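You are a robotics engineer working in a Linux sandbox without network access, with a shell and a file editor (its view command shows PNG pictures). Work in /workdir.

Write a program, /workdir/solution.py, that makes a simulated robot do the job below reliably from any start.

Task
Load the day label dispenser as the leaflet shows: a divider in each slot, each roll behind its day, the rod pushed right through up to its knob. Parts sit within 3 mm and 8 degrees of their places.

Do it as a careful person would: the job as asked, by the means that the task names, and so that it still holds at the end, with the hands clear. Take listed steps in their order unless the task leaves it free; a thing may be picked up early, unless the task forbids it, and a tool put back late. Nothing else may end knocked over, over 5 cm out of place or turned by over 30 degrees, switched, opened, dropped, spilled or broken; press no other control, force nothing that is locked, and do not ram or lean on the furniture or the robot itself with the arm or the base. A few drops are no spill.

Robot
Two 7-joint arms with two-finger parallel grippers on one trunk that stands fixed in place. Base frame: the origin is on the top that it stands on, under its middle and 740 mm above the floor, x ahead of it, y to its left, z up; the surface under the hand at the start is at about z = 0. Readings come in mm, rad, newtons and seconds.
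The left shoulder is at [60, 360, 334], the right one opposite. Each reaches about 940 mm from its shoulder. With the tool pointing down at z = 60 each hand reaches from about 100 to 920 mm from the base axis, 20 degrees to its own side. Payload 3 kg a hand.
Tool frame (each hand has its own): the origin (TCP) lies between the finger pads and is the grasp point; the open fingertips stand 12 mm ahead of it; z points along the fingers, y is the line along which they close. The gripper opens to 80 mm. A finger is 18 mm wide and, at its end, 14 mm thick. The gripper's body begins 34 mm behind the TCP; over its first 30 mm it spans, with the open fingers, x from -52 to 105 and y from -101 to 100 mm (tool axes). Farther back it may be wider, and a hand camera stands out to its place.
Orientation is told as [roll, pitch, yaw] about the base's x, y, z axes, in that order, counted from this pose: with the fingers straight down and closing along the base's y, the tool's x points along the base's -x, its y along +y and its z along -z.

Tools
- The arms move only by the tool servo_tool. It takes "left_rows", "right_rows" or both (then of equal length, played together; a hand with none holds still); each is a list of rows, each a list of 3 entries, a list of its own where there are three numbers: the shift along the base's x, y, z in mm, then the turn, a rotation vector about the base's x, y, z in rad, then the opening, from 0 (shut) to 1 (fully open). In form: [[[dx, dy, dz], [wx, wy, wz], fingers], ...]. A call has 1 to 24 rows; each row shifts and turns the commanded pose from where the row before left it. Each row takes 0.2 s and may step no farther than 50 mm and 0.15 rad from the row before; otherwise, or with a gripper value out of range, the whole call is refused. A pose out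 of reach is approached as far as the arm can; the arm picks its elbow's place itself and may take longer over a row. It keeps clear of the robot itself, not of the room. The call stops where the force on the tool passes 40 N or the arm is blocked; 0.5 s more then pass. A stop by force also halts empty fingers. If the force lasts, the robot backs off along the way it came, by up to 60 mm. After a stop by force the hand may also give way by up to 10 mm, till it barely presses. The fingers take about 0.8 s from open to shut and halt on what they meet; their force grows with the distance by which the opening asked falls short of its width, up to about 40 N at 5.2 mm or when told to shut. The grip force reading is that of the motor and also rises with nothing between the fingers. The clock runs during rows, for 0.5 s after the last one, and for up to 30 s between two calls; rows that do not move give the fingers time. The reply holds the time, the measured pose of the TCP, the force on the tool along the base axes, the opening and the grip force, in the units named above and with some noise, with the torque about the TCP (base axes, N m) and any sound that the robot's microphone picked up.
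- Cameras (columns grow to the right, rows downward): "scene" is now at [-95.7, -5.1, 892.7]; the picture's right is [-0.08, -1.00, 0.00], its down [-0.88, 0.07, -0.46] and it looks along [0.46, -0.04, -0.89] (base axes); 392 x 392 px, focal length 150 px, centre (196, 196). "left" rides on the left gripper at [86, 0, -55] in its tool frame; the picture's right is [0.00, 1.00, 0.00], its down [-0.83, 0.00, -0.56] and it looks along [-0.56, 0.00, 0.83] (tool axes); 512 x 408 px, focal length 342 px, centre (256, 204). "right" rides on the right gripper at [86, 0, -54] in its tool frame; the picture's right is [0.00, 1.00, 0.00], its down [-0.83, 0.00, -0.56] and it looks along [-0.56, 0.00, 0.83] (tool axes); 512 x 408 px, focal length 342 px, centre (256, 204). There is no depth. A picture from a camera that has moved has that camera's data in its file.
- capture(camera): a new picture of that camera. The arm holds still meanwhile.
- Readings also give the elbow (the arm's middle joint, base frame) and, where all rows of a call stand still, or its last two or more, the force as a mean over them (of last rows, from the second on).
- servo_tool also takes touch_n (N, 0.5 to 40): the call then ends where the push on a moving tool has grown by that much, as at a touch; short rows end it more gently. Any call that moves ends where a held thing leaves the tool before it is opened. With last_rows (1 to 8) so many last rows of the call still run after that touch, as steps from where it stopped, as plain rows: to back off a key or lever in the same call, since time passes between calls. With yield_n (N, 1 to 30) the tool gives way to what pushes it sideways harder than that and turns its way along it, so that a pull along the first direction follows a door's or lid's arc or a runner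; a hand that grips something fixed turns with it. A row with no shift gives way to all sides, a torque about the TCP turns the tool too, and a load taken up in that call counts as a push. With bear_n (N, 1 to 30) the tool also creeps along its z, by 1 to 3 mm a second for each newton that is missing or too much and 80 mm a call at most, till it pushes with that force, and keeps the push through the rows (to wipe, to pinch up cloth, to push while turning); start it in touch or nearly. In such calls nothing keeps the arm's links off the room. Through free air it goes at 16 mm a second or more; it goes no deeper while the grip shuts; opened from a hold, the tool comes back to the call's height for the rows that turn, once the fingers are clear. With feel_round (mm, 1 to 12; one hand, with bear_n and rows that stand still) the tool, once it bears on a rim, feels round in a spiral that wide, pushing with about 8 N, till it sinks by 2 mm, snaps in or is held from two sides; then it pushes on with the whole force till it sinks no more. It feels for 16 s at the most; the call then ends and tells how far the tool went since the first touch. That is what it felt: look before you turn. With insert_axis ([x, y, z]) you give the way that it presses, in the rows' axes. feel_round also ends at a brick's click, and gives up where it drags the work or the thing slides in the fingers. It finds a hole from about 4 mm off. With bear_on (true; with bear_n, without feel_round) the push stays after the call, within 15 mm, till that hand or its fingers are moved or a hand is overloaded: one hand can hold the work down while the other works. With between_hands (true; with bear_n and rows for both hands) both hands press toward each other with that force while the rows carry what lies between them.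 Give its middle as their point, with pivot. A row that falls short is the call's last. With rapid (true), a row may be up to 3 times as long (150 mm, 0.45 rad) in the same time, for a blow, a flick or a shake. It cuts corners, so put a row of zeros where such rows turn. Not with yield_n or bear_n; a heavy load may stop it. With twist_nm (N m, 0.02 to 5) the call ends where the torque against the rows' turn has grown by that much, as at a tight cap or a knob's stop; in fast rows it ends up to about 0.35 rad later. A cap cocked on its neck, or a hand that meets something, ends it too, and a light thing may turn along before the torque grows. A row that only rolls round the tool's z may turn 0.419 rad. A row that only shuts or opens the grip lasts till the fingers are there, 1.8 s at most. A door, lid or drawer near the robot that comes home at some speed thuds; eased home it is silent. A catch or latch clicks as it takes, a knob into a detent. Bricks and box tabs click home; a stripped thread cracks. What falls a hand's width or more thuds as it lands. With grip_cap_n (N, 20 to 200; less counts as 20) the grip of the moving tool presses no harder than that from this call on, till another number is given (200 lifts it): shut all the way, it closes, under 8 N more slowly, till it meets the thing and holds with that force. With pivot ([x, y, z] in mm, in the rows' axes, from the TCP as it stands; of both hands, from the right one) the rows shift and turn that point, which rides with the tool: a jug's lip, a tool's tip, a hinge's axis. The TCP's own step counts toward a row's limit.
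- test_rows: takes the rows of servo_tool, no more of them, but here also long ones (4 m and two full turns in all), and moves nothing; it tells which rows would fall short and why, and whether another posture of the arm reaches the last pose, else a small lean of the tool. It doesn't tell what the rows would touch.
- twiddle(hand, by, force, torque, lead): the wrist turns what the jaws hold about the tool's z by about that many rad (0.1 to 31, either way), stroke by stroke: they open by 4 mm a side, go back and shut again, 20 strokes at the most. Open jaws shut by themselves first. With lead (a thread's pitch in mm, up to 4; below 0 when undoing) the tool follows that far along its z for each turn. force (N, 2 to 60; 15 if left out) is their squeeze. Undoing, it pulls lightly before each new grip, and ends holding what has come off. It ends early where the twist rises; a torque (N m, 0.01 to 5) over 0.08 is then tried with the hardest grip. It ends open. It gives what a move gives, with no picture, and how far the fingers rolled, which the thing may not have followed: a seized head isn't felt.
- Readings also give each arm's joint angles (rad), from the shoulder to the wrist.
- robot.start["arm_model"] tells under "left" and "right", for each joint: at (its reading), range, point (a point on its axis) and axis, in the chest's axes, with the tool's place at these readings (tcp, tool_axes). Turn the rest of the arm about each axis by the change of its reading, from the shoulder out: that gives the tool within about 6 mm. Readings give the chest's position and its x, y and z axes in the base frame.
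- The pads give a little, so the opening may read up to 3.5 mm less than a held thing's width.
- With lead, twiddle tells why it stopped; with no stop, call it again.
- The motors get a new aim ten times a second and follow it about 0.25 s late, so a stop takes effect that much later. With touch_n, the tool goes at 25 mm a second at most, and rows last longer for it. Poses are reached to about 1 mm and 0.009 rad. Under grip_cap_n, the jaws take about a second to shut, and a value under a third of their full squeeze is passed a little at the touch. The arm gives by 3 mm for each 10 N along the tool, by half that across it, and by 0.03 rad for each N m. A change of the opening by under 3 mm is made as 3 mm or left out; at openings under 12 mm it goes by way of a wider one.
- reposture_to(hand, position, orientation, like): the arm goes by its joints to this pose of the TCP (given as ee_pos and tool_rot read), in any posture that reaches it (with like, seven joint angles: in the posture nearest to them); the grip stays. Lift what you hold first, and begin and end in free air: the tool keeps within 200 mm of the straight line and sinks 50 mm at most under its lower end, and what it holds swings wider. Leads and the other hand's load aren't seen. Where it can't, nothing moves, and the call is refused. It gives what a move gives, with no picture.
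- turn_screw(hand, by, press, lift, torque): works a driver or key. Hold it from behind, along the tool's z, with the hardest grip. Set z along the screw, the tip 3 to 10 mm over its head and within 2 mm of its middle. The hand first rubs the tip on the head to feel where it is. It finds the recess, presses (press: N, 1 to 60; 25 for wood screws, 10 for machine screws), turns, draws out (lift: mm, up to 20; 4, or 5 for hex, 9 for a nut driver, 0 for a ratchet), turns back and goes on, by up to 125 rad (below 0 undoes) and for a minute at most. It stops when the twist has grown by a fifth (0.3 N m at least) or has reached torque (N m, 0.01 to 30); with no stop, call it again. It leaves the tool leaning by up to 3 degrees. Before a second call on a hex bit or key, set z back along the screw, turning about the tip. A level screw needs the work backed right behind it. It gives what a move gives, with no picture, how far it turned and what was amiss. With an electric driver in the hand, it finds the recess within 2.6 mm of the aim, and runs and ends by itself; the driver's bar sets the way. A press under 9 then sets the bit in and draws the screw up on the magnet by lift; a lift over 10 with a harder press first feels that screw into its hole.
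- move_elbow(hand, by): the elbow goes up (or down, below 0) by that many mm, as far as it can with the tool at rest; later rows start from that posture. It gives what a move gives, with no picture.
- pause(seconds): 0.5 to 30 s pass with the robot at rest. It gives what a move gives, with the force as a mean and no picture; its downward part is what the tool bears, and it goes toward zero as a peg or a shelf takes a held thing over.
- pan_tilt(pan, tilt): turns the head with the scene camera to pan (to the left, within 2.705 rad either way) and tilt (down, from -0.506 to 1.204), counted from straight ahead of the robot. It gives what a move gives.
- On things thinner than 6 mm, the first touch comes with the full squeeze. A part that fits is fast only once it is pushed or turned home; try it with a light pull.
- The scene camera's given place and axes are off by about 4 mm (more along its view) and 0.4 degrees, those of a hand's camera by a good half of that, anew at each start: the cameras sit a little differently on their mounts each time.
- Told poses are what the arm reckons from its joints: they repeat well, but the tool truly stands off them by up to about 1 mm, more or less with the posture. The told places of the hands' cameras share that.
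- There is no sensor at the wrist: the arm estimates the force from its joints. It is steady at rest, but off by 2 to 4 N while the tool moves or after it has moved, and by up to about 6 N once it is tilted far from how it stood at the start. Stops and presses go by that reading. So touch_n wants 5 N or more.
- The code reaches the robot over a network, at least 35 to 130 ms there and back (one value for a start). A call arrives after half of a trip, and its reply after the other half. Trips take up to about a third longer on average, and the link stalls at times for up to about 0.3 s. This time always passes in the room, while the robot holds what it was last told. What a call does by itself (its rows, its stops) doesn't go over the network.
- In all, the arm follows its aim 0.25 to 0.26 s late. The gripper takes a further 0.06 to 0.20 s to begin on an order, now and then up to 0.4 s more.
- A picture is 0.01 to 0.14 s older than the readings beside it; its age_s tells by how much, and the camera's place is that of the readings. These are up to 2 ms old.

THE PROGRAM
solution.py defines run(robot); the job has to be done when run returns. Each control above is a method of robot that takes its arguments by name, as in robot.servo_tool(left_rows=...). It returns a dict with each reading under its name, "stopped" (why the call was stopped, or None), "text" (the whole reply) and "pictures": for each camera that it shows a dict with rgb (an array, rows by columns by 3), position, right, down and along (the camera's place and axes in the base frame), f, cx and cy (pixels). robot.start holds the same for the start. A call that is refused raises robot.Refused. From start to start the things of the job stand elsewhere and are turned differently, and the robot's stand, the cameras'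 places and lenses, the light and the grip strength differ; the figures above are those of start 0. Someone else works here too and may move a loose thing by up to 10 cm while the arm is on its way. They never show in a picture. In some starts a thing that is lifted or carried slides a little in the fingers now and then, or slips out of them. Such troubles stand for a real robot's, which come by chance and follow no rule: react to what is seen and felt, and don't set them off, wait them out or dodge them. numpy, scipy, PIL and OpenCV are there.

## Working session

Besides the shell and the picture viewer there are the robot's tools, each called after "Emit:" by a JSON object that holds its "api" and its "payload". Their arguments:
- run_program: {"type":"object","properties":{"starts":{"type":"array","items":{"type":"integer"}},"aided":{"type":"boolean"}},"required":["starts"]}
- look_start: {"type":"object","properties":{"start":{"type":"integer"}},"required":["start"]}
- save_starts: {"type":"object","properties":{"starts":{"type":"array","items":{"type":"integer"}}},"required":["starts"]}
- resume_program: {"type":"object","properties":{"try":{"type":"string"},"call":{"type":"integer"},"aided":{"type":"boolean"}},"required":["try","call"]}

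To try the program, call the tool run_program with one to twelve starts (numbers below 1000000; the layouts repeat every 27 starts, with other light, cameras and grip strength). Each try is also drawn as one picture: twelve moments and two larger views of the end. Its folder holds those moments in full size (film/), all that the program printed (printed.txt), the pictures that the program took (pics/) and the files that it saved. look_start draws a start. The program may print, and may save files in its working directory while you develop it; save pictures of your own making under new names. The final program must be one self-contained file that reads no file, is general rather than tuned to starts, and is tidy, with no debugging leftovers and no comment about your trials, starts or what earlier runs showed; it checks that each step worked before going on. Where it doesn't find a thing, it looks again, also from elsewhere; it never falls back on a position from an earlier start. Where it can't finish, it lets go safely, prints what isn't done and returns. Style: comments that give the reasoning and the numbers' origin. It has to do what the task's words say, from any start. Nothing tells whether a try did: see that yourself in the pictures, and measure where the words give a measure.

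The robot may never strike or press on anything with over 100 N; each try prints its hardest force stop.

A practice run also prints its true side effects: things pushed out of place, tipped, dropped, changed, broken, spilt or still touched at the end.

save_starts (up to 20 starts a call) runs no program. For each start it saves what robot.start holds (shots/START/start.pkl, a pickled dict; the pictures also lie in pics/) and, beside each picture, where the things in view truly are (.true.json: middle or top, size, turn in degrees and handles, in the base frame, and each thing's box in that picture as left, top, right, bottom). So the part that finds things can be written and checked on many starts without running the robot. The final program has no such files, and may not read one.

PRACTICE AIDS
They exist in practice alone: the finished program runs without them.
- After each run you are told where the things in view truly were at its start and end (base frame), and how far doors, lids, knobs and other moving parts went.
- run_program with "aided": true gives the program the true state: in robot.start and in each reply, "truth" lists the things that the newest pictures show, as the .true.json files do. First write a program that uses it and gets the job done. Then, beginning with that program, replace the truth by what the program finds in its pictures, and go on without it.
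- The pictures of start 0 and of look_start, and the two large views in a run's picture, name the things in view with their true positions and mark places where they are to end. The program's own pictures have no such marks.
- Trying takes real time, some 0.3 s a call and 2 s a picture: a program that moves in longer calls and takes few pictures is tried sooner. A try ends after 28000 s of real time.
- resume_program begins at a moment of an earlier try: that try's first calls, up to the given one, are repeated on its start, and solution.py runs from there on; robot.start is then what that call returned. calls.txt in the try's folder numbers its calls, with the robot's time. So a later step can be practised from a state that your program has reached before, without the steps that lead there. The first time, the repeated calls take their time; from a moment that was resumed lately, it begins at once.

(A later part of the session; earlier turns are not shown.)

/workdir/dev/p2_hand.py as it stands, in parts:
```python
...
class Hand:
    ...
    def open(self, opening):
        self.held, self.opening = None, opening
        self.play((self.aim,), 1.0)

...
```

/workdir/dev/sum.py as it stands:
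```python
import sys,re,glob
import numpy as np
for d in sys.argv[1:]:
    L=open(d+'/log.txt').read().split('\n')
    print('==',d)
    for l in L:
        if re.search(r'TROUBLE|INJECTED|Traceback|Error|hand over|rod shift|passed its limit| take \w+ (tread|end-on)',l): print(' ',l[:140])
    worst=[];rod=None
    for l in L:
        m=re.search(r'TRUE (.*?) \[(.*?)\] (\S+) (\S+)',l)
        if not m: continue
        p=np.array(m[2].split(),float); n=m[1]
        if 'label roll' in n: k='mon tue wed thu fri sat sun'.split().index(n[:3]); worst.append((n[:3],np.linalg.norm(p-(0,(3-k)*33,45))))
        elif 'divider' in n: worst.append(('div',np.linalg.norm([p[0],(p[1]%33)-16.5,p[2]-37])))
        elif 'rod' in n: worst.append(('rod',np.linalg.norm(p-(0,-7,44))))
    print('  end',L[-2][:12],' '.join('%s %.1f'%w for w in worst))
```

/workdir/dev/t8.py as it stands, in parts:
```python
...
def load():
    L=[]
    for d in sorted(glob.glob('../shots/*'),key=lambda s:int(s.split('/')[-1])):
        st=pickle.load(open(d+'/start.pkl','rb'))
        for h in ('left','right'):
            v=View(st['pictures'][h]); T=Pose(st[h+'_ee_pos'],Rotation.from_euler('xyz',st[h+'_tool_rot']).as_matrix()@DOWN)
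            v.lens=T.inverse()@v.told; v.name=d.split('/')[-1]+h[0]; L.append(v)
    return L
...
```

```bash
cd /workdir && python dev/sum.py runs/029_start2; cut -c1-220 runs/029_start2/log.txt | head -250
```

```text
== runs/029_start2
  [46 54s] INJECTED DROP at [ 336.7 -260.3  134.7]
  [47 55s] TROUBLE the part slipped out of the fingers
  [95 109s] INJECTED DROP at [ 323.  -171.   133.6]
  [96 110s] TROUBLE the part slipped out of the fingers
  [135 155s] INJECTED DROP at [ 269.9 -278.8  134.4]
  [136 156s] TROUBLE the part slipped out of the fingers
  [152 168s] take right end-on <[ 267.23 -309.83   24.66] [ 120.61 -116.83  -18.1 ]> 5.63
  [153 176s]    ! ['stopped in row 17 (right hand): the force on the tool passed its limit at 46 N (the readin'] [-0.6, -3.9, 4.7] [284.6, -31
  [153 176s] TROUBLE the right hand didn't get where it was sent
  [178 203s] TROUBLE no hand can get at the divider
  [195 222s] take right end-on <[ 346.98 -346.86   27.21] [ 114.44 -138.93   -0.  ]> 8.21
  [206 243s] hand over <[-1.43  0.31  0.  ] [ 0.4  -0.   -0.43]> 0.93
  [240 288s] INJECTED DROP at [ 329.9 -205.7  133.7]
  [241 289s] TROUBLE the part slipped out of the fingers
  [257 300s] take right end-on <[ 356.35 -301.32   27.42] [ 140.17 -112.92   -0.  ]> 8.42
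  [268 323s] hand over <[-0.75  0.18  0.  ] [ 0.5  -0.   -0.28]> 0.83
  [295 355s] TROUBLE the divider doesn't sit in its slot
  [319 376s] take right end-on <[ 268.7  -307.82   24.29] [ 121.39 -117.43  -17.64]> 5.99
  [324 388s] TROUBLE the fingers missed the part
  [428 492s]    ! ['stopped in row 7 (right hand): the force on the tool passed its limit at 40 N (the reading'] [-2.6, -0.3, -1.4] [582.6, -2
  [428 492s] TROUBLE the right hand didn't get where it was sent
  [429 493s]    ! ['stopped in row 4 (right hand): the force on the tool passed its limit at 56 N (the reading'] [-3.0, -1.1, 0.5] [519.0, -21
  [429 493s] TROUBLE the right hand didn't get where it was sent
  [430 494s]    ! ['stopped in row 3 (right hand): the force on the tool passed its limit at 61 N (the reading'] [-1.8, 1.3, 1.9] [480.6, -169
  [430 494s] TROUBLE the right hand didn't get where it was sent
  [431 495s]    ! ['stopped in row 2 (right hand): the force on the tool passed its limit at 40 N (the reading'] [-2.4, 0.8, 1.5] [477.8, -166
  [431 495s] TROUBLE the right hand didn't get where it was sent
  [503 557s]    ! ['stopped in row 5 (left hand): the force on the tool passed its limit at 40 N (the readings'] [2.2, -3.9, 2.4] [527.1, -106
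  [503 557s] TROUBLE the left hand didn't get where it was sent
  [504 558s]    ! ['stopped in row 4 (left hand): the force on the tool passed its limit at 40 N (the readings'] [1.1, -2.7, 3.6] [469.0, -86.
  [504 558s] TROUBLE the left hand didn't get where it was sent
  [505 560s]    ! ['stopped in row 3 (left hand): the force on the tool passed its limit at 40 N (the readings'] [3.7, -5.2, 4.7] [443.2, -79.
  [505 560s] TROUBLE the left hand didn't get where it was sent
  [506 560s]    ! ['stopped in row 2 (left hand): the force on the tool passed its limit at 56 N (the readings'] [3.2, -4.1, 0.4] [434.9, -76.
  [506 560s] TROUBLE the left hand didn't get where it was sent
  [507 561s]    ! ['stopped in row 2 (left hand): the force on the tool passed its limit at 43 N (the readings'] [2.5, -4.1, 4.5] [429.6, -74.
  [507 561s] TROUBLE the left hand didn't get where it was sent
  [508 563s]    ! ['stopped in row 7 (left hand): the force on the tool passed its limit at 40 N (the readings'] [-0.2, -4.7, 0.5] [417.2, 142
  end [508 563s]   mon 207.7 tue 292.3 wed 417.7 thu 246.0 fri 429.8 sat 430.7 sun 396.9 div 0.2 div 0.5 div 34.0 div 11.4 div 0.2 div 33.8 rod 362.9
[13 15s] inspect divider <[ 231.89 -294.74   46.81] [  0.05  -1.26 179.97]> 0.78
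[14 15s] take right faces <[ 231.89 -294.91   58.8 ] [   0.26 -148.45   -1.05]> 12.73
[16 20s] felt 0.41
[21 26s] dispenser <[311.85 -98.75  -0.78] [ 0.    0.   -4.27]> 1.00
[21 26s] held <[-0.02 -0.39  0.  ] [ 0.   -0.    0.06]> 0.89
[23 30s]    ! ['stopped in row 9 (right hand): the force on the tool changed by as much as was asked; the '] [-2.3, -0.9, 1.9] [318.8, -16.3, 59.7]
[24 31s]    ! ['stopped in row 1 (right hand): the force on the tool changed by as much as was asked; the '] [-2.1, -1.4, 1.9] [318.9, -16.3, 59.7]
[24 31s] divider in 0 0 4.21
[28 34s] dispenser <[311.85 -98.88  -0.39] [ 0.    0.   -4.24]> 0.99
[30 35s] dispenser <[311.87 -98.74  -0.48] [ 0.    0.   -4.22]> 1.00
[30 35s] slot 0 <[ 0.39 -0.37  1.65] [-1.27  0.33  0.  ]> 0.72
[39 43s] inspect divider <[ 346.86 -344.66   46.66] [ 0.87  0.27 -0.03]> 0.80
[40 43s] take right faces <[ 346.92 -344.84   58.66] [   0.28 -148.21   -1.14]> 12.72
[42 49s] felt 1.12
[46 54s] INJECTED DROP at [ 336.7 -260.3  134.7]
[47 55s] TROUBLE the part slipped out of the fingers
[49 57s] dispenser <[311.8  -98.6   -0.74] [ 0.    0.   -4.23]> 0.99
[51 58s] dispenser <[312.01 -98.96  -0.3 ] [ 0.    0.   -4.19]> 1.00
[53 60s] dispenser <[311.66 -98.97  -0.45] [ 0.    0.   -4.15]> 0.99
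[53 60s] slot 1 <[ 1.3   1.25 -1.78] [-2.15  0.46  0.  ]> 0.34
[53 60s] slot 2 <[1.57 4.55 8.09] [-11.84   3.62   0.  ]> 0.37
[53 60s] slot 3 <[-0.17 -1.25 -1.66] [-2.91 -0.05  0.  ]> 0.40
[53 60s] slot 4 <[ 0.56 -0.27 -2.01] [ 0.47 -0.27 -0.  ]> 0.33
[53 60s] slot 5 <[ 1.29  0.62 -1.97] [ 3.82 -0.17 -0.  ]> 0.38
[62 68s] inspect divider <[ 231.96 -344.27   46.87] [ 0.    0.   -0.01]> 0.69
[63 68s] take right faces <[ 231.96 -344.27   58.87] [  -0.02 -148.49   -0.  ]> 13.29
[65 75s] felt 0.59
[70 81s] dispenser <[311.81 -98.72  -0.48] [ 0.    0.   -4.25]> 1.00
[70 81s] held <[-0.14 -0.18  0.  ] [-0.    0.   -0.02]> 0.89
[72 84s]    ! ['stopped in row 9 (right hand): the force on the tool changed by as much as was asked; the '] [-2.0, 0.0, 3.5] [316.3, -49.7, 60.0]
[73 86s]    ! ['stopped in row 1 (right hand): the force on the tool changed by as much as was asked; the '] [-2.8, 0.2, 3.4] [316.3, -49.7, 60.0]
[73 86s] divider in 1 0 4.07
[77 89s] dispenser <[312.14 -98.8   -0.22] [ 0.    0.   -4.16]> 1.00
[79 90s] dispenser <[311.91 -98.67  -0.3 ] [ 0.    0.   -4.18]> 1.00
[79 90s] slot 1 <[ 0.06 -0.89  1.43] [-2.16 -0.4  -0.  ]> 0.61
[88 98s] inspect divider <[ 346.84 -394.42   47.44] [  0.     0.   179.95]> 0.69
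[89 98s] take right faces <[ 346.84 -394.42   59.44] [  -0.06 -148.49   -0.02]> 28.41
[91 104s] felt 1.07
[95 109s] INJECTED DROP at [ 323.  -171.   133.6]
[96 110s] TROUBLE the part slipped out of the fingers
[98 111s] dispenser <[311.97 -98.26  -0.94] [ 0.    0.   -4.11]> 0.99
[100 113s] dispenser <[311.96 -98.67  -0.21] [ 0.    0.   -4.17]> 0.99
[102 114s] dispenser <[311.73 -98.78  -0.1 ] [ 0.    0.   -4.15]> 0.99
[102 114s] slot 2 <[0.86 1.51 0.07] [-1.04 -1.02 -0.  ]> 0.35
[102 114s] slot 3 <[ 0.71 -2.13 -0.33] [-2.06  0.49 -0.  ]> 0.32
[102 114s] slot 4 <[ 3.28 -0.25 -0.31] [-1.9   0.34 -0.  ]> 0.35
[102 114s] slot 5 <[ 3.   -0.83 -0.5 ] [ 8.47 -0.96 -0.  ]> 0.40
[114 124s] inspect divider <[ 331.59 -229.17   37.09] [-18.13  -1.3    0.75]> 0.58
[121 136s] inspect divider <[ 334.7  -232.41   44.81] [   6.13  -15.69 -177.05]> 0.38
[128 145s] inspect divider <[ 231.78 -394.52   46.49] [  0.     0.   179.91]> 0.68
[129 145s] take right faces <[ 231.78 -394.52   58.49] [  -0.12 -148.49   -0.03]> 51.55
[131 150s] felt 0.57
[135 155s] INJECTED DROP at [ 269.9 -278.8  134.4]
[136 156s] TROUBLE the part slipped out of the fingers
[138 158s] dispenser <[311.7  -98.85  -0.58] [ 0.    0.   -4.22]> 0.99
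[140 160s] dispenser <[311.86 -98.78  -0.4 ] [ 0.    0.   -4.21]> 0.99
[142 161s] dispenser <[311.8  -98.84  -0.46] [ 0.    0.   -4.19]> 0.99
[142 161s] slot 2 <[ 3.39 -0.73  0.75] [ 9.15 -0.34  0.  ]> 0.41
[142 161s] slot 3 <[-0.26 -1.99 -0.4 ] [-2.28 -0.45 -0.  ]> 0.34
[142 161s] slot 4 <[ 2.18 -0.57 -0.08] [-0.56 -0.21 -0.  ]> 0.35
[142 161s] slot 5 <[ 0.82  0.96 -0.29] [1.21 0.21 0.  ]> 0.34
[151 168s] inspect divider <[ 264.14 -281.77   17.5 ] [-88.51  11.55  14.38]> 0.95
[152 168s] take right end-on <[ 267.23 -309.83   24.66] [ 120.61 -116.83  -18.1 ]> 5.63
[153 176s]    ! ['stopped in row 17 (right hand): the force on the tool passed its limit at 46 N (the readin'] [-0.6, -3.9, 4.7] [284.6, -310.2, 67.1]
[153 176s] TROUBLE the right hand didn't get where it was sent
[156 181s]    off right [-2.8  0.2  1.4] [ 0.015  0.001 -0.009]
[156 181s] dispenser <[311.86 -98.69  -0.39] [ 0.    0.   -4.21]> 0.99
[158 183s] dispenser <[312.01 -98.56  -0.22] [ 0.    0.   -4.19]> 0.99
[160 184s] dispenser <[311.56 -98.9   -0.42] [ 0.    0.   -4.18]> 0.99
[160 184s] slot 2 <[2.85 1.49 0.13] [-1.15 -0.91  0.  ]> 0.35
[160 184s] slot 3 <[ 1.26 -2.18 -0.37] [-1.64  0.31 -0.  ]> 0.31
[160 184s] slot 4 <[-3.3  -0.84  0.03] [ 0.18  0.53 -0.  ]> 0.34
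[160 184s] slot 5 <[ 3.88 -0.9   0.03] [ 8.98 -0.09  0.  ]> 0.39
[169 192s] inspect divider <[ 265.71 -279.5    17.27] [ -14.65 -117.11 -118.47]> 0.87
[172 197s]    test left hand would fall short: row 15 (row 15: the arm would meet the other arm; short by 5.0 mm and 0.0 rad; no clear posture reaches the last pose from [399.1 469.8 300.6] [ 48.8 382.2 659.9] [ 0.031 -0
[173 197s]    test left hand would fall short: row 15 (row 15: the arm is stretched; short by 43.0 mm and 0.0 rad; no clear posture reaches the last pose from here; it d
[178 203s] inspect divider <[ 267.01 -280.21   16.6 ] [ -15.43 -117.61 -117.74]> 0.94
[178 203s] TROUBLE no hand can get at the divider
[180 208s] dispenser <[313.79 -99.39  -1.33] [ 0.    0.   -4.44]> 1.00
[182 209s] dispenser <[313.92 -99.6   -1.54] [ 0.    0.   -4.41]> 0.99
[184 211s] dispenser <[313.74 -99.19  -2.31] [ 0.    0.   -4.36]> 0.99
[184 211s] slot 2 <[3.74 4.53 0.31] [-11.77   0.17   0.  ]> 0.36
[184 211s] slot 3 <[ 0.09 -1.78  0.1 ] [-2.5  -0.32 -0.  ]> 0.34
[184 211s] slot 4 <[-3.2   0.14  0.36] [-2.78 -0.   -0.  ]> 0.33
[184 211s] slot 5 <[3.59 0.97 0.37] [ 1.68 -0.1   0.  ]> 0.33
[194 222s] inspect divider <[ 352.34 -319.38   19.21] [-89.7    8.67  -8.67]> 0.88
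[195 222s] take right end-on <[ 346.98 -346.86   27.21] [ 114.44 -138.93   -0.  ]> 8.21
[197 232s] felt 0.61
[203 240s] held <[ 0.43 -2.28  4.49] [ 0.72 -0.23 -0.32]> 0.80
[206 243s] hand over <[-1.43  0.31  0.  ] [ 0.4  -0.   -0.43]> 0.93
[214 257s] dispenser <[313.17 -99.69  -1.05] [ 0.    0.   -4.37]> 1.00
[214 257s] held <[ 1.05 -0.37  0.  ] [-0.   -0.    0.29]> 0.92
[216 260s]    ! ['stopped in row 9 (left hand): the force on the tool changed by as much as was asked; the c'] [-0.2, -1.4, 2.9] [310.0, -82.9, 63.5]
[217 262s]    ! ['stopped in row 2 (left hand): the force on the tool changed by as much as was asked; the c'] [0.5, -2.2, 2.4] [310.1, -83.0, 63.5]
[217 262s] divider in 2 0 8.17
[221 265s] dispenser <[313.89 -99.69  -1.3 ] [ 0.    0.   -4.41]> 1.00
[223 267s] dispenser <[313.88 -99.51  -1.94] [ 0.    0.   -4.38]> 0.97
[223 267s] slot 2 <[ 0.68 -0.15  1.72] [-1.47  0.21  0.  ]> 0.59
[233 277s] inspect divider <[ 348.32 -291.87   46.93] [ 0.98  0.2  -0.04]> 0.80
[234 277s] take right faces <[ 348.36 -292.08   58.93] [   0.31 -148.28   -1.28]> 34.05
[236 283s] felt 0.83
[240 288s] INJECTED DROP at [ 329.9 -205.7  133.7]
[241 289s] TROUBLE the part slipped out of the fingers
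[243 290s] dispenser <[311.9  -98.96  -0.72] [ 0.    0.   -4.21]> 0.99
[245 292s] dispenser <[312.26 -99.04  -0.18] [ 0.    0.   -4.22]> 0.98
[247 293s] dispenser <[311.76 -98.79  -0.39] [ 0.    0.   -4.19]> 0.99
[247 293s] slot 3 <[-0.9  -0.45 -4.78] [-0.07  0.4  -0.  ]> 0.27
[247 293s] slot 4 <[0.89 0.51 1.36] [-7.   -0.88  0.  ]> 0.29
[247 293s] slot 5 <[3.84 0.27 1.99] [ 2.56 -0.2   0.  ]> 0.34
[256 300s] inspect divider <[ 350.39 -273.96   19.42] [-89.62  -9.65   9.65]> 0.93
[257 300s] take right end-on <[ 356.35 -301.32   27.42] [ 140.17 -112.92   -0.  ]> 8.42
[259 311s] felt 0.55
[265 319s] held <[ 0.04 -3.05  3.6 ] [ 0.99 -0.23  0.12]> 0.79
[268 323s] hand over <[-0.75  0.18  0.  ] [ 0.5  -0.   -0.28]> 0.83
[276 336s] dispenser <[313.4  -99.31  -1.1 ] [ 0.    0.   -4.37]> 1.00
[276 336s] held <[ 0.43 -0.77 -0.  ] [-0.    0.    0.41]> 0.91
[278 338s]    ! ['stopped in row 5 (left hand): the force on the tool changed by as much as was asked; the c'] [1.6, -2.6, 4.3] [312.5, -117.2, 87.7]
[279 339s]    ! ['stopped in row 3 (left hand): the force on the tool changed by as much as was asked; the c'] [1.1, -2.3, 1.6] [312.6, -117.2, 87.6]
[279 339s] divider in 3 0 32.57
[282 341s] dispenser <[313.3 -99.3  -1.3] [ 0.    0.   -4.39]> 1.00
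[282 341s] held <[-0.08 -0.01  0.  ] [ 0.   -0.   -0.05]> 0.92
[284 344s]    ! ['stopped in row 4 (left hand): the force on the tool changed by as much as was asked; the c'] [-0.2, -2.0, 2.6] [306.4, -115.3, 83.0]
[287 348s]    ! ['stopped in row 3 (left hand): the force on the tool changed by as much as was asked; the c'] [-0.1, -1.0, 1.0] [307.4, -116.3, 78.3]
[288 349s]    ! ['stopped in row 3 (left hand): the force on the tool changed by as much as was asked; the c'] [0.5, -2.0, 3.4] [309.5, -116.3, 73.2]
[289 350s]    ! ['stopped in row 2 (left hand): the force on the tool changed by as much as was asked; the c'] [0.3, -0.7, 2.4] [309.3, -116.5, 72.3]
[289 350s] divider in 3 1 17.63
[293 353s] dispenser <[313.62 -99.4   -1.56] [ 0.    0.   -4.39]> 0.99
[295 355s] dispenser <[313.86 -99.44  -2.09] [ 0.    0.   -4.39]> 0.99
[295 355s] slot 3 <[ 4.27 -1.49 -0.06] [3.03 1.92 0.  ]> 0.33
[295 355s] TROUBLE the divider doesn't sit in its slot
[298 358s] dispenser <[313.5  -99.64  -1.58] [ 0.    0.   -4.45]> 1.00
[300 359s] dispenser <[314.07 -99.62  -1.63] [ 0.   0.  -4.4]> 1.00
[302 360s] dispenser <[313.86 -99.33  -2.25] [ 0.    0.   -4.38]> 0.99
[302 360s] slot 3 <[-0.46  0.34 -3.08] [-3.22 -0.12 -0.  ]> 0.27
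[302 360s] slot 4 <[-0.43 -0.12  2.45] [-4.23 -1.45  0.  ]> 0.28
[302 360s] slot 5 <[-2.57  1.09  3.11] [ 0.57 -0.17 -0.  ]> 0.33
[311 368s] inspect divider None 0.00
[318 376s] inspect divider <[ 265.72 -279.72   17.29] [-88.19  10.76  13.71]> 0.94
[319 376s] take right end-on <[ 268.7  -307.82   24.29] [ 121.39 -117.43  -17.64]> 5.99
[321 384s]    ! ['stopped in row 7 (right hand): the force on the tool changed by as much as was asked; the '] [-1.4, 0.1, 4.9] [272.6, -308.2, 33.6]
[322 386s]    ! ['stopped in row 2 (right hand): the force on the tool changed by as much as was asked; the '] [-0.6, -1.7, 4.2] [272.6, -308.3, 33.4]
[322 386s] felt 9.92
[324 388s] TROUBLE the fingers missed the part
[326 392s] dispenser <[311.87 -98.92  -0.34] [ 0.    0.   -4.17]> 1.00
[328 393s] dispenser <[311.85 -99.02  -0.16] [ 0.    0.   -4.22]> 0.99
[330 394s] dispenser <[311.66 -98.94  -0.38] [ 0.    0.   -4.22]> 0.99
[330 394s] slot 3 <[-0.42  0.3  -1.11] [-2.25  1.34  0.  ]> 0.27
[330 394s] slot 4 <[-0.5  -0.66  1.7 ] [-2.32 -0.07  0.  ]> 0.31
[330 394s] slot 5 <[2.23 0.66 2.21] [ 1.47 -0.47 -0.  ]> 0.33
[339 401s] inspect divider None 0.00
[344 404s] inspect divider <[ 302.72 -318.78    7.37] [ 39.12 103.08 103.08]> 0.94
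[345 404s]    test right hand would fall short: row 6, 7, 8, 9 (row 6: the arm would meet the robot's body; short by 19.0 mm and 0.0 rad; another posture of the arm reac
[348 410s]    test left hand would fall short: row 15 (row 15: the arm is stretched; short by 33.0 mm and 0.0 rad; no clear posture reaches the last pose from here; it d
[349 410s]    test left hand would fall short: row 13, 14, 15 (row 13: the arm is stretched; short by 18.0 mm and 0.017 rad; no clear posture reaches the last pose from 
[350 410s]    test left hand would fall short: row 15 (row 15: the arm would meet the other arm; short by 30.0 mm and 0.0 rad; no clear posture reaches the last pose fro [399.5 469.7 300.5] [ 48.  400.1 658. ] [ 0.22  -0
[358 416s] inspect divider <[ 332.44 -231.3    41.65] [  -3.65  -27.16 -173.06]> 0.50
[365 427s] inspect divider <[ 334.73 -233.59   45.62] [-13.27   5.05   3.42]> 0.44
[381 446s] inspect divider None 0.00
[391 455s] inspect divider <[277.2   84.6   50.06] [-30.11 -18.5  172.16]> 0.18
[396 461s] inspect divider None 0.00
[401 464s] inspect divider None 0.00
[410 474s] inspect divider None 0.00
[417 482s] inspect divider <[ 302.82 -318.93    7.05] [ 39.09 103.11 103.11]> 0.94
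[418 482s]    test right hand would fall short: row 6, 7, 8, 9 (row 6: the arm would meet the robot's body; short by 18.0 mm and 0.0 rad; another posture of the arm reac
[421 488s]    test left hand would fall short: row 15 (row 15: the arm is stretched; short by 39.0 mm and 0.0 rad; no clear posture reaches the last pose from here; it d
[422 488s]    test left hand would fall short: row 13, 14, 15 (row 13: the arm is stretched; short by 23.0 mm and 0.017 rad; no clear posture reaches the last pose from 
[423 488s]    test left hand would fall short: row 15 (row 15: the arm would meet the other arm; short by 45.0 mm and 0.0 rad; no clear posture reaches the last pose fro [398.6 469.6 300.7] [109.3 214.  622. ] [-1.41  -0
[428 492s]    ! ['stopped in row 7 (right hand): the force on the tool passed its limit at 40 N (the reading'] [-2.6, -0.3, -1.4] [582.6, -295.4, 186.7]
[428 492s] TROUBLE the right hand didn't get where it was sent
[429 493s]    ! ['stopped in row 4 (right hand): the force on the tool passed its limit at 56 N (the reading'] [-3.0, -1.1, 0.5] [519.0, -217.2, 181.6]
[429 493s] TROUBLE the right hand didn't get where it was sent
[430 494s]    ! ['stopped in row 3 (right hand): the force on the tool passed its limit at 61 N (the reading'] [-1.8, 1.3, 1.9] [480.6, -169.1, 177.9]
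[430 494s] TROUBLE the right hand didn't get where it was sent
[431 495s]    ! ['stopped in row 2 (right hand): the force on the tool passed its limit at 40 N (the reading'] [-2.4, 0.8, 1.5] [477.8, -166.8, 176.4]
[431 495s] TROUBLE the right hand didn't get where it was sent
[433 497s] dispenser <[312.14 -98.89  -0.17] [ 0.    0.   -4.21]> 1.00
[435 498s] dispenser <[312.16 -98.88  -0.3 ] [ 0.   0.  -4.2]> 1.00
[437 499s] dispenser <[312.08 -98.75  -0.14] [ 0.    0.   -4.19]> 0.99
[437 499s] slot 3 <[-0.51  0.17 -1.4 ] [-2.73 -0.35  0.  ]> 0.32
[437 499s] slot 4 <[-0.74 -1.06  1.87] [-1.17 -0.25  0.  ]> 0.32
[437 499s] slot 5 <[1.69 0.95 2.29] [0.28 0.34 0.  ]> 0.33
[446 506s] inspect divider None 0.00
[451 509s] inspect divider <[ 296.92 -318.04    6.73] [ 38.23 103.82 103.82]> 0.76
[452 509s]    test right hand would fall short: row 5, 6, 7, 8, 9 (row 5: the arm would meet the robot's body; short by 4.0 mm and 0.105 rad; another posture of the arm 
[455 515s]    test left hand would fall short: row 15 (row 15: the arm is stretched; short by 31.0 mm and 0.0 rad; no clear posture reaches the last pose from here; it d
[456 515s]    test left hand would fall short: row 13, 14, 15 (row 13: the arm is stretched; short by 15.0 mm and 0.017 rad; no clear posture reaches the last pose from 
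[457 515s]    test left hand would fall short: row 15 (row 15: the arm would meet the other arm; short by 26.0 mm and 0.0 rad; no clear posture reaches the last pose fro [398.8 469.3 300.7] [108.1 215.  621.9] [-1.407 -0
[465 521s] inspect divider None 0.00
[475 531s] inspect divider None 0.00
[484 541s]    test right hand would fall short: row 4, 5, 6, 7 (row 4: the arm would meet the robot's body; short by 21.0 mm and 0.017 rad; no clear posture reaches the 
[485 541s]    test right hand would fall short: row 5, 6, 7 (row 5: the arm would meet the robot's body; short by 14.0 mm and 0.017 rad; no clear posture reaches the las
[486 541s]    test right hand would fall short: row 3, 4, 5, 6, 7 (row 3: the arm would meet the robot's body; short by 15.0 mm and 0.035 rad; no clear posture reaches t
[491 546s] inspect divider None 0.00
[500 555s]    test left hand would fall short: row 6, 7 (row 6: the arm is stretched; short by 35.0 mm and 0.0 rad; no clear posture reaches the last pose from here; it 
[501 555s]    test left hand would fall short: row 4, 5, 6, 7, 8 (row 4: the arm is stretched; short by 30.0 mm and 0.052 rad; no clear posture reaches the last pose fro
[503 557s]    ! ['stopped in row 5 (left hand): the force on the tool passed its limit at 40 N (the readings'] [2.2, -3.9, 2.4] [527.1, -106.1, 241.8]
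[503 557s] TROUBLE the left hand didn't get where it was sent
[504 558s]    ! ['stopped in row 4 (left hand): the force on the tool passed its limit at 40 N (the readings'] [1.1, -2.7, 3.6] [469.0, -86.2, 209.3]
[504 558s] TROUBLE the left hand didn't get where it was sent
[505 560s]    ! ['stopped in row 3 (left hand): the force on the tool passed its limit at 40 N (the readings'] [3.7, -5.2, 4.7] [443.2, -79.4, 197.6]
[505 560s] TROUBLE the left hand didn't get where it was sent
[506 560s]    ! ['stopped in row 2 (left hand): the force on the tool passed its limit at 56 N (the readings'] [3.2, -4.1, 0.4] [434.9, -76.0, 197.1]
[506 560s] TROUBLE the left hand didn't get where it was sent
[507 561s]    ! ['stopped in row 2 (left hand): the force on the tool passed its limit at 43 N (the readings'] [2.5, -4.1, 4.5] [429.6, -74.7, 197.9]
[507 561s] TROUBLE the left hand didn't get where it was sent
[508 563s]    ! ['stopped in row 7 (left hand): the force on the tool passed its limit at 40 N (the readings'] [-0.2, -4.7, 0.5] [417.2, 142.0, 240.5]
[508 563s]   TRUE day label dispenser [-8.9  0.  33. ] 0.00 0
[508 563s]   TRUE monday label roll [-26.9 304.5  31. ] -11.00 18
[508 563s]   TRUE tuesday label roll [-152.6  314.9   31. ] -10.00 13
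[508 563s]   TRUE wednesday label roll [-131.5  429.2   31. ] -9.00 4
[508 563s]   TRUE thursday label roll [-36.6 242.9  31. ] -9.00 18
[508 563s]   TRUE friday label roll [-141.6  372.6   31. ] -10.00 8
[508 563s]   TRUE saturday label roll [-17.  364.1  31. ] -12.00 1
[508 563s]   TRUE sunday label roll [-163.8  262.3   31. ] -10.00 18
[508 563s]   TRUE roll divider [-0.2 82.6 37. ] 0.00 0
[508 563s]   TRUE roll divider [-0.5 49.5 37. ] 0.00 0
[508 563s]   TRUE roll divider [  -6.  -227.2    6. ] -38.00 90
[508 563s]   TRUE roll divider [ -3.  -16.7  48. ] 0.00 27
[508 563s]   TRUE roll divider [ 0.2 16.5 37. ] 0.00 0
[508 563s]   TRUE roll divider [  30.2 -135.1   30. ] 7.00 25
[508 563s]   TRUE dispenser rod [  36.4 -367.1   18. ] -86.00 0
```

```bash
cd /workdir && ls runs/029_start2 | head -30; ls runs/029_start2/film; cat dev/dbg.py dev/show.py dev/track.py; cat shots/2/pics/000_scene.true.json | head -c 3000
```

```text
calls.txt
film
film.png
log.txt
pics
printed.txt
solution.py
v005.pkl
v008.pkl
v011.pkl
v013.pkl
v021.pkl
v028.pkl
v030.pkl
v034.pkl
v037.pkl
v039.pkl
v049.pkl
v051.pkl
v053.pkl
v057.pkl
v060.pkl
v062.pkl
v070.pkl
v077.pkl
v079.pkl
v083.pkl
v086.pkl
v088.pkl
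v098.pkl
00_0s.png
01_23s.png
02_59s.png
03_81s.png
04_104s.png
05_134s.png
06_187s.png
07_237s.png
08_296s.png
09_368s.png
10_506s.png
11_563s.png
import numpy as np, cv2
from PIL import Image
def overlay(view,items,S=3,crop=None,raw=None):
    im=cv2.resize(np.clip(view.rgb,0,255).astype(np.uint8) if raw is None else raw,None,fx=S,fy=S,interpolation=cv2.INTER_CUBIC)
    allp=[]
    for shape,pose,rows in items:
        P,uv,n,w=view.outline(shape,pose,rows)
        if not len(P): continue
        off,h=view.steps(uv,n,w,2); allp.append(uv)
        for p,o,hh,nn in zip(uv,off,h,n):
            c=(0,255,0) if hh>4 and abs(o)<1 else (255,0,255) if hh>4 else (0,255,255)
            cv2.circle(im,tuple(np.round(((p+.5)*S-.5)*16).astype(int)),16,c,-1,cv2.LINE_AA,4)
    if crop and allp:
        a=np.concatenate(allp); c=(a.min(0)+a.max(0))/2*S; w,h=crop
        im=cv2.getRectSubPix(im,(w,h),(float(round(c[0]))+.5,float(round(c[1]))+.5))
    return im[::-1,::-1]
def sheet(ims,cols,out='/tmp/a.png'):
    h=max(i.shape[0] for i in ims);w=max(i.shape[1] for i in ims)
    W=np.zeros((h*((len(ims)+cols-1)//cols),w*cols,3),np.uint8)
    for k,i in enumerate(ims): W[k//cols*h:k//cols*h+i.shape[0],k%cols*w:k%cols*w+i.shape[1]]=i
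    Image.fromarray(W).save(out)
import pickle
def loadv(f,mod,mount=None):
    d=pickle.load(open(f,'rb')); v=mod.View(d['pic'],mod.Pose(*d['mount']) if mount is None else mount); v.tool=mod.Pose(*d['tool']); v.d=d
    v.held=None if d['held'] is None else mod.Pose(*d['held'])
    return v
import sys,pickle,numpy as np
from dbg import sheet
ims=[]
for f in sys.argv[2:]:
    d=pickle.load(open(f,'rb')); ims.append(d['pic']['rgb'][::-1,::-1])
sheet(ims,int(sys.argv[1]))
import sys,glob,pickle
last=None
for f in sorted(glob.glob(sys.argv[1]+'/v*.pkl'),key=lambda f:int(f.split('/v')[-1][:-4])):
    T=pickle.load(open(f,'rb'))['truth'] or []
    now=[(t['centre'],t['yaw'],t['tilt']) for t in T if sys.argv[2] in t['name']]
    if now and now!=last: print(f.split('/')[-1],now); last=now
{"time_s": 0.0, "things": [{"name": "day label dispenser", "centre": [304.0, -99.0, 33.0], "size": [260.0, 107.0, 66.0], "yaw": -94.0, "tilt": 0, "foot_top_z": [0.0, 66.0], "box": [172, 200, 219, 224]}, {"name": "monday label roll", "centre": [357.0, 198.0, 31.0], "size": [26.0, 53.0, 53.0], "yaw": -90.0, "tilt": 0, "foot_top_z": [4.0, 57.0], "box": [138, 208, 146, 218]}, {"name": "tuesday label roll", "centre": [232.0, 186.0, 31.0], "size": [26.0, 53.0, 53.0], "yaw": -90.0, "tilt": 0, "foot_top_z": [4.0, 57.0], "box": [142, 228, 149, 239]}, {"name": "wednesday label roll", "centre": [232.0, 302.0, 31.0], "size": [26.0, 53.0, 53.0], "yaw": -90.0, "tilt": 0, "foot_top_z": [4.0, 57.0], "box": [119, 232, 128, 244]}, {"name": "thursday label roll", "centre": [357.0, 136.0, 31.0], "size": [26.0, 53.0, 53.0], "yaw": -90.0, "tilt": 0, "foot_top_z": [4.0, 57.0], "box": [149, 206, 156, 216]}, {"name": "friday label roll", "centre": [232.0, 244.0, 31.0], "size": [26.0, 53.0, 53.0], "yaw": -90.0, "tilt":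 0, "foot_top_z": [4.0, 57.0], "box": [130, 230, 139, 241]}, {"name": "saturday label roll", "centre": [357.0, 260.0, 31.0], "size": [26.0, 53.0, 53.0], "yaw": -90.0, "tilt": 0, "foot_top_z": [4.0, 57.0], "box": [127, 210, 135, 220]}, {"name": "sunday label roll", "centre": [232.0, 128.0, 31.0], "size": [26.0, 53.0, 53.0], "yaw": -90.0, "tilt": 0, "foot_top_z": [4.0, 57.0], "box": [153, 225, 160, 236]}, {"name": "roll divider", "centre": [232.0, -295.0, 36.0], "size": [3.0, 66.0, 64.0], "yaw": -90.0, "tilt": 0, "foot_top_z": [4.0, 68.0], "box": [229, 210, 234, 222]}, {"name": "roll divider", "centre": [232.0, -345.0, 36.0], "size": [3.0, 66.0, 64.0], "yaw": -90.0, "tilt": 0, "foot_top_z": [4.0, 68.0], "box": [237, 208, 243, 220]}, {"name": "roll divider", "centre": [232.0, -395.0, 36.0], "size": [3.0, 66.0, 64.0], "yaw": -90.0, "tilt": 0, "foot_top_z": [4.0, 68.0], "box": [245, 206, 251, 213]}, {"name": "roll divider", "centre": [347.0, -345.0, 36.0], "size": [3.0, 66.0, 64.0], "yaw": -90.0, "tilt": 0, "foot_top_z": [4.0, 68.0], "box": [231, 191, 236, 203]}, {"name": "roll divider", "centre": [347.0, -395.0, 36.0], "size": [3.0, 66.0, 64.0], "yaw": -90.0, "tilt": 0, "foot_top_z": [4.0, 68.0], "box": [239, 189, 244, 201]}, {"name": "dispenser rod", "centre": [327.0, -470.0, 18.0], "size": [282.0, 24.0, 24.0], "yaw": 180.0, "tilt": 0, "foot_top_z": [6.0, 30.0], "box": [245, 178, 260, 209]}, {"name": "day label leaflet", "centre": [597.0, -90.0, 133.0], "size": [420.0, 193.0, 265.0], "yaw": -90.0, "tilt": 0, "foot_top_z": [0.0, 265.0], "box": [141, 132, 218, 192]}, {"name": "black divider tray", "centre": [327.0, -395.0, 10.0], "size": [280.0, 330.0, 19.0], "yaw": -90.0, "tilt": 0, "foot_top_z": [0.0, 19.0], "box": [213, 174, 269, 229]}]}
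```

View /workdir/runs/029_start2/film.png

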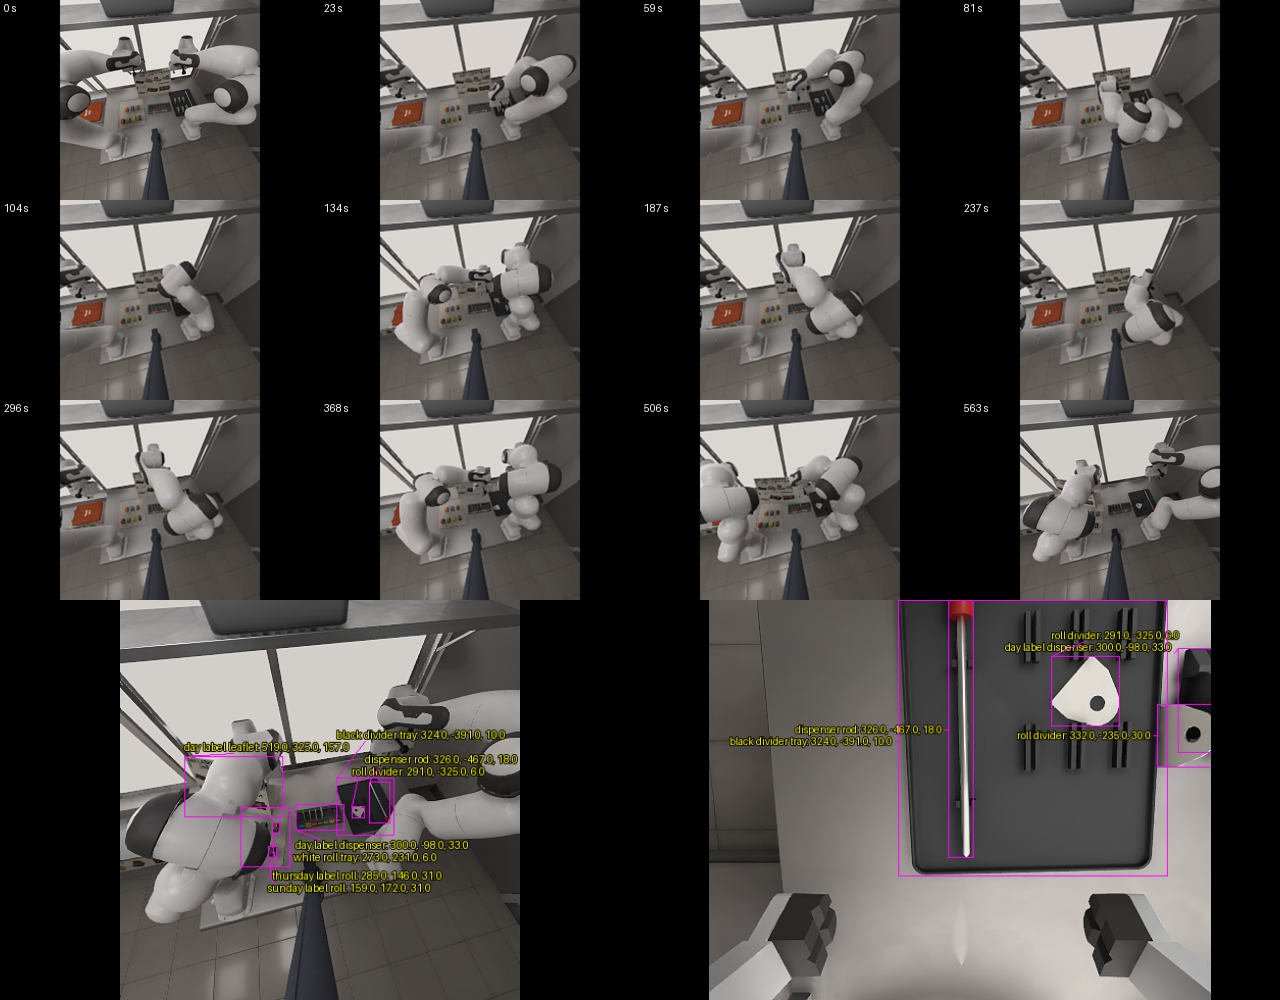

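```bash
cd /workdir/dev && R=../runs/029_start2; python show.py 3 $R/v149.pkl $R/v151.pkl $R/v295.pkl $R/v302.pkl $R/v344.pkl $R/v358.pkl; ls $R | grep pkl | tr '\n' ' '; sed -n 150,156p $R/calls.txt | cut -c1-300
```

```text
v005.pkl v008.pkl v011.pkl v013.pkl v021.pkl v028.pkl v030.pkl v034.pkl v037.pkl v039.pkl v049.pkl v051.pkl v053.pkl v057.pkl v060.pkl v062.pkl v070.pkl v077.pkl v079.pkl v083.pkl v086.pkl v088.pkl v098.pkl v100.pkl v102.pkl v106.pkl v109.pkl v112.pkl v114.pkl v119.pkl v121.pkl v126.pkl v128.pkl v138.pkl v140.pkl v142.pkl v146.pkl v149.pkl v151.pkl v156.pkl v158.pkl v160.pkl v164.pkl v167.pkl v169.pkl v176.pkl v178.pkl v180.pkl v182.pkl v184.pkl v188.pkl v192.pkl v194.pkl v203.pkl v206.pkl v214.pkl v221.pkl v223.pkl v228.pkl v231.pkl v233.pkl v243.pkl v245.pkl v247.pkl v251.pkl v254.pkl v256.pkl v265.pkl v268.pkl v276.pkl v282.pkl v293.pkl v295.pkl v298.pkl v300.pkl v302.pkl v306.pkl v309.pkl v311.pkl v316.pkl v318.pkl v326.pkl v328.pkl v330.pkl v334.pkl v337.pkl v339.pkl v342.pkl v344.pkl v353.pkl v356.pkl v358.pkl v363.pkl v365.pkl v369.pkl v372.pkl v376.pkl v379.pkl v381.pkl v386.pkl v389.pkl v391.pkl v394.pkl v396.pkl v399.pkl v401.pkl v405.pkl v408.pkl v410.pkl v415.pkl v417.pkl v426.pkl v433.pkl v435.pkl v437.pkl v441.pkl v444.pkl v446.pkl v449.pkl v451.pkl v460.pkl v463.pkl v465.pkl v470.pkl v473.pkl v475.pkl v479.pkl v483.pkl v489.pkl v491.pkl v496.pkl v499.pkl 150 168.5 s servo_tool
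151 168.6 s capture
152 171.3 s test_rows
153 176.1 s servo_tool
154 177.5 s servo_tool
155 181.2 s servo_tool
156 181.3 s capture
```

View /tmp/a.png

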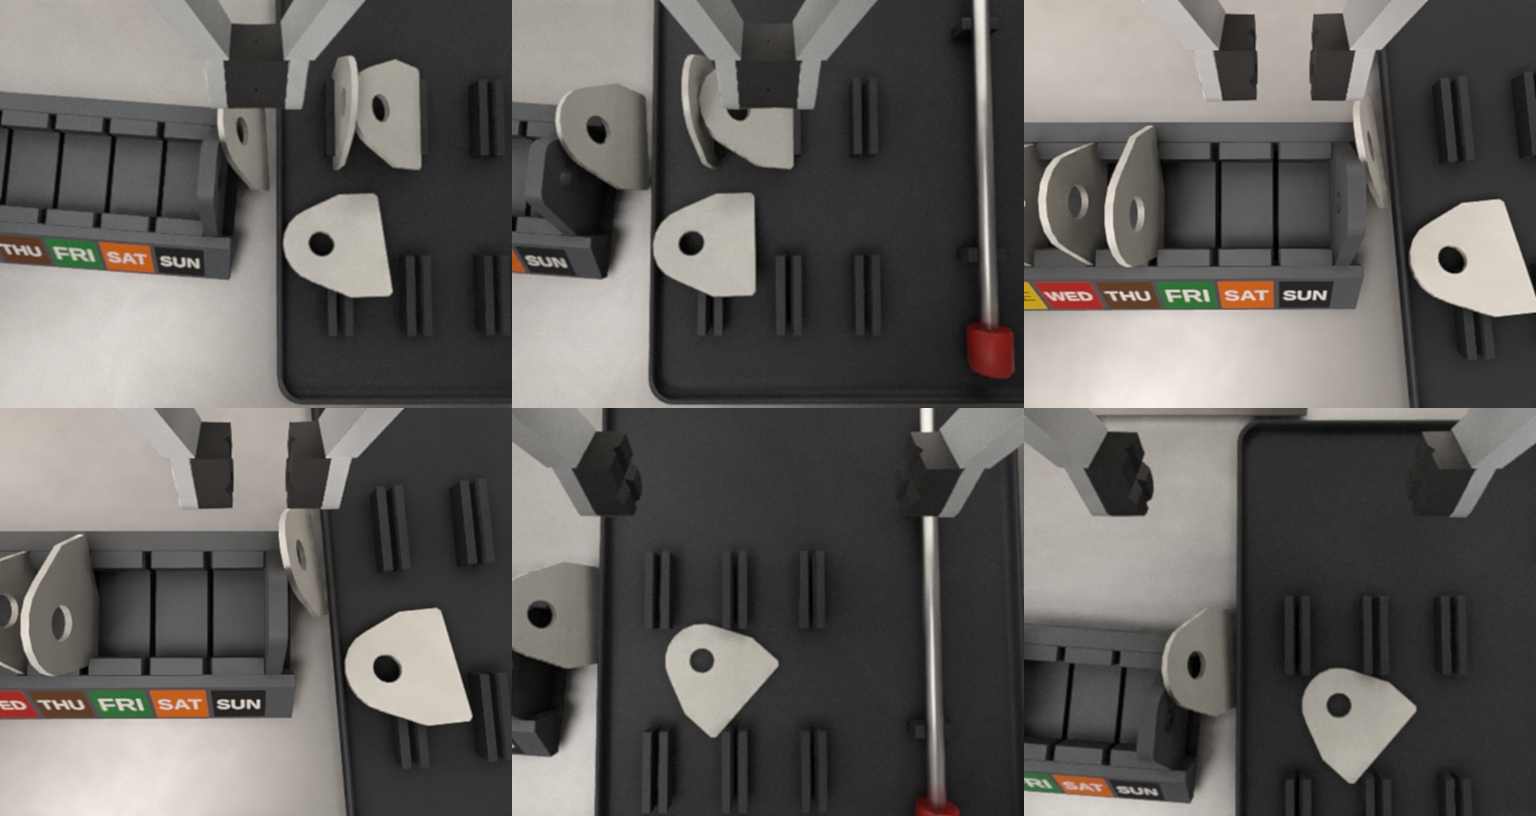

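```bash
cd /workdir && python - <<'E'
import json,glob
for n in range(27):
    T={}
    for f in glob.glob(f'shots/{n}/pics/*.true.json'):
        for t in json.load(open(f))['things']: T[t['name']]=t
    print(n,[(k[:14],[int(x) for x in T[k]['centre'][:2]],int(T[k]['yaw'])) for k in T if 'roll' not in k or 'tray' in k])
E
cd dev; cat t19.py; R=../runs/029_start2; python show.py 3 $R/v306.pkl $R/v309.pkl $R/v311.pkl $R/v203.pkl $R/v206.pkl $R/v276.pkl
```

```text
0 [('day label disp', [375, -80], -88), ('dispenser rod', [327, -470], 180), ('day label leaf', [597, -90], -90), ('black divider ', [327, -395], -90), ('white roll tra', [321, 216], -90)]
1 [('day label disp', [333, -83], -99), ('dispenser rod', [327, -470], -180), ('day label leaf', [597, -90], -90)]
2 [('day label disp', [304, -99], -94), ('dispenser rod', [327, -470], 180), ('day label leaf', [597, -90], -90), ('black divider ', [327, -395], -90)]
3 [('day label disp', [324, -90], -72), ('dispenser rod', [327, -470], 180), ('day label leaf', [597, -90], -90), ('white roll tra', [327, 215], -90)]
4 [('day label disp', [342, -101], -95), ('dispenser rod', [327, -470], 180), ('day label leaf', [597, -90], -90), ('white roll tra', [327, 215], -90)]
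5 [('day label disp', [321, -80], -94), ('dispenser rod', [323, -432], -177), ('day label leaf', [597, -90], -90)]
6 [('day label disp', [291, -86], -105), ('dispenser rod', [327, -470], -180), ('day label leaf', [598, -75], -90), ('black divider ', [327, -395], -90), ('white roll tra', [327, 215], -90)]
7 [('day label disp', [300, -98], -84), ('dispenser rod', [327, -470], 180), ('day label leaf', [597, -90], -90)]
8 [('day label disp', [306, -88], -105), ('dispenser rod', [243, -493], -11), ('day label leaf', [597, -90], -90)]
9 [('day label disp', [377, -100], -98), ('dispenser rod', [265, -518], 43), ('day label leaf', [597, -90], -90), ('black divider ', [327, -395], -90), ('white roll tra', [327, 215], -90)]
10 [('day label disp', [323, -91], -85), ('dispenser rod', [327, -470], -180), ('day label leaf', [597, -90], -90)]
11 [('day label disp', [369, 18], -97), ('dispenser rod', [327, -370], 180), ('day label leaf', [597, 10], -90), ('white roll tra', [327, 315], -90), ('black divider ', [327, -295], -90)]
12 [('day label disp', [360, -76], -88), ('dispenser rod', [327, -470], -180), ('day label leaf', [597, -90], -90)]
13 [('day label disp', [330, -93], -109), ('dispenser rod', [327, -470], 180), ('day label leaf', [597, -90], -90), ('black divider ', [327, -395], -90)]
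14 [('day label disp', [330, -98], -82), ('dispenser rod', [243, -517], 15), ('day label leaf', [597, -90], -90)]
15 [('day label disp', [349, -6], -92), ('dispenser rod', [327, -370], 180), ('day label leaf', [597, 10], -90), ('white roll tra', [311, 319], -92)]
16 [('day label disp', [373, -83], -87), ('dispenser rod', [327, -470], 180), ('day label leaf', [597, -90], -90), ('white roll tra', [327, 215], -90), ('black divider ', [327, -395], -90)]
17 [('day label disp', [344, -88], -105), ('dispenser rod', [327, -470], 180), ('day label leaf', [597, -90], -90)]
18 [('day label disp', [358, -74], -88), ('dispenser rod', [339, -518], 160), ('day label leaf', [597, -90], -90), ('black divider ', [327, -395], -90), ('white roll tra', [327, 215], -90)]
19 [('day label disp', [367, 11], -101), ('dispenser rod', [320, -413], -164), ('day label leaf', [597, 10], -90), ('white roll tra', [327, 315], -90), ('black divider ', [327, -295], -90)]
20 [('day label disp', [355, -89], -107), ('dispenser rod', [336, -532], -162), ('black divider ', [327, -395], -90)]
21 [('day label disp', [297, -88], -84), ('dispenser rod', [327, -470], -180), ('day label leaf', [597, -90], -90), ('black divider ', [327, -395], -90), ('white roll tra', [327, 215], -90)]
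22 [('day label disp', [349, -73], -92), ('dispenser rod', [327, -470], 180), ('day label leaf', [597, -90], -90), ('white roll tra', [327, 215], -90)]
23 [('day label disp', [311, -95], -94), ('dispenser rod', [327, -470], -180), ('day label leaf', [597, -90], -90)]
24 [('day label disp', [341, -83], -99), ('dispenser rod', [327, -470], 180), ('day label leaf', [597, -90], -90), ('white roll tra', [327, 215], -90), ('black divider ', [327, -395], -90)]
25 [('day label disp', [335, -96], -95), ('dispenser rod', [327, -470], -180), ('day label leaf', [597, -90], -90)]
26 [('day label disp', [291, -96], -85), ('dispenser rod', [327, -470], 180), ('day label leaf', [597, -90], -90)]
import sys,numpy as np
import p1_vision as V
from p1_vision import *
from dbg import *
np.set_printoptions(suppress=True,precision=1,linewidth=200)
ims=[]
for f in sys.argv[1:]:
    v=loadv(f,V); items=[]
    for day in range(7):
        r=Roll(day)
        for miss,pose,hull in r.find(v):
            if miss<6: print(f[-8:],day,'%.1f'%miss,pose.p); items.append((r.shape,pose,280))
    ims.append(overlay(v,items,1))
sheet(ims,3)
```

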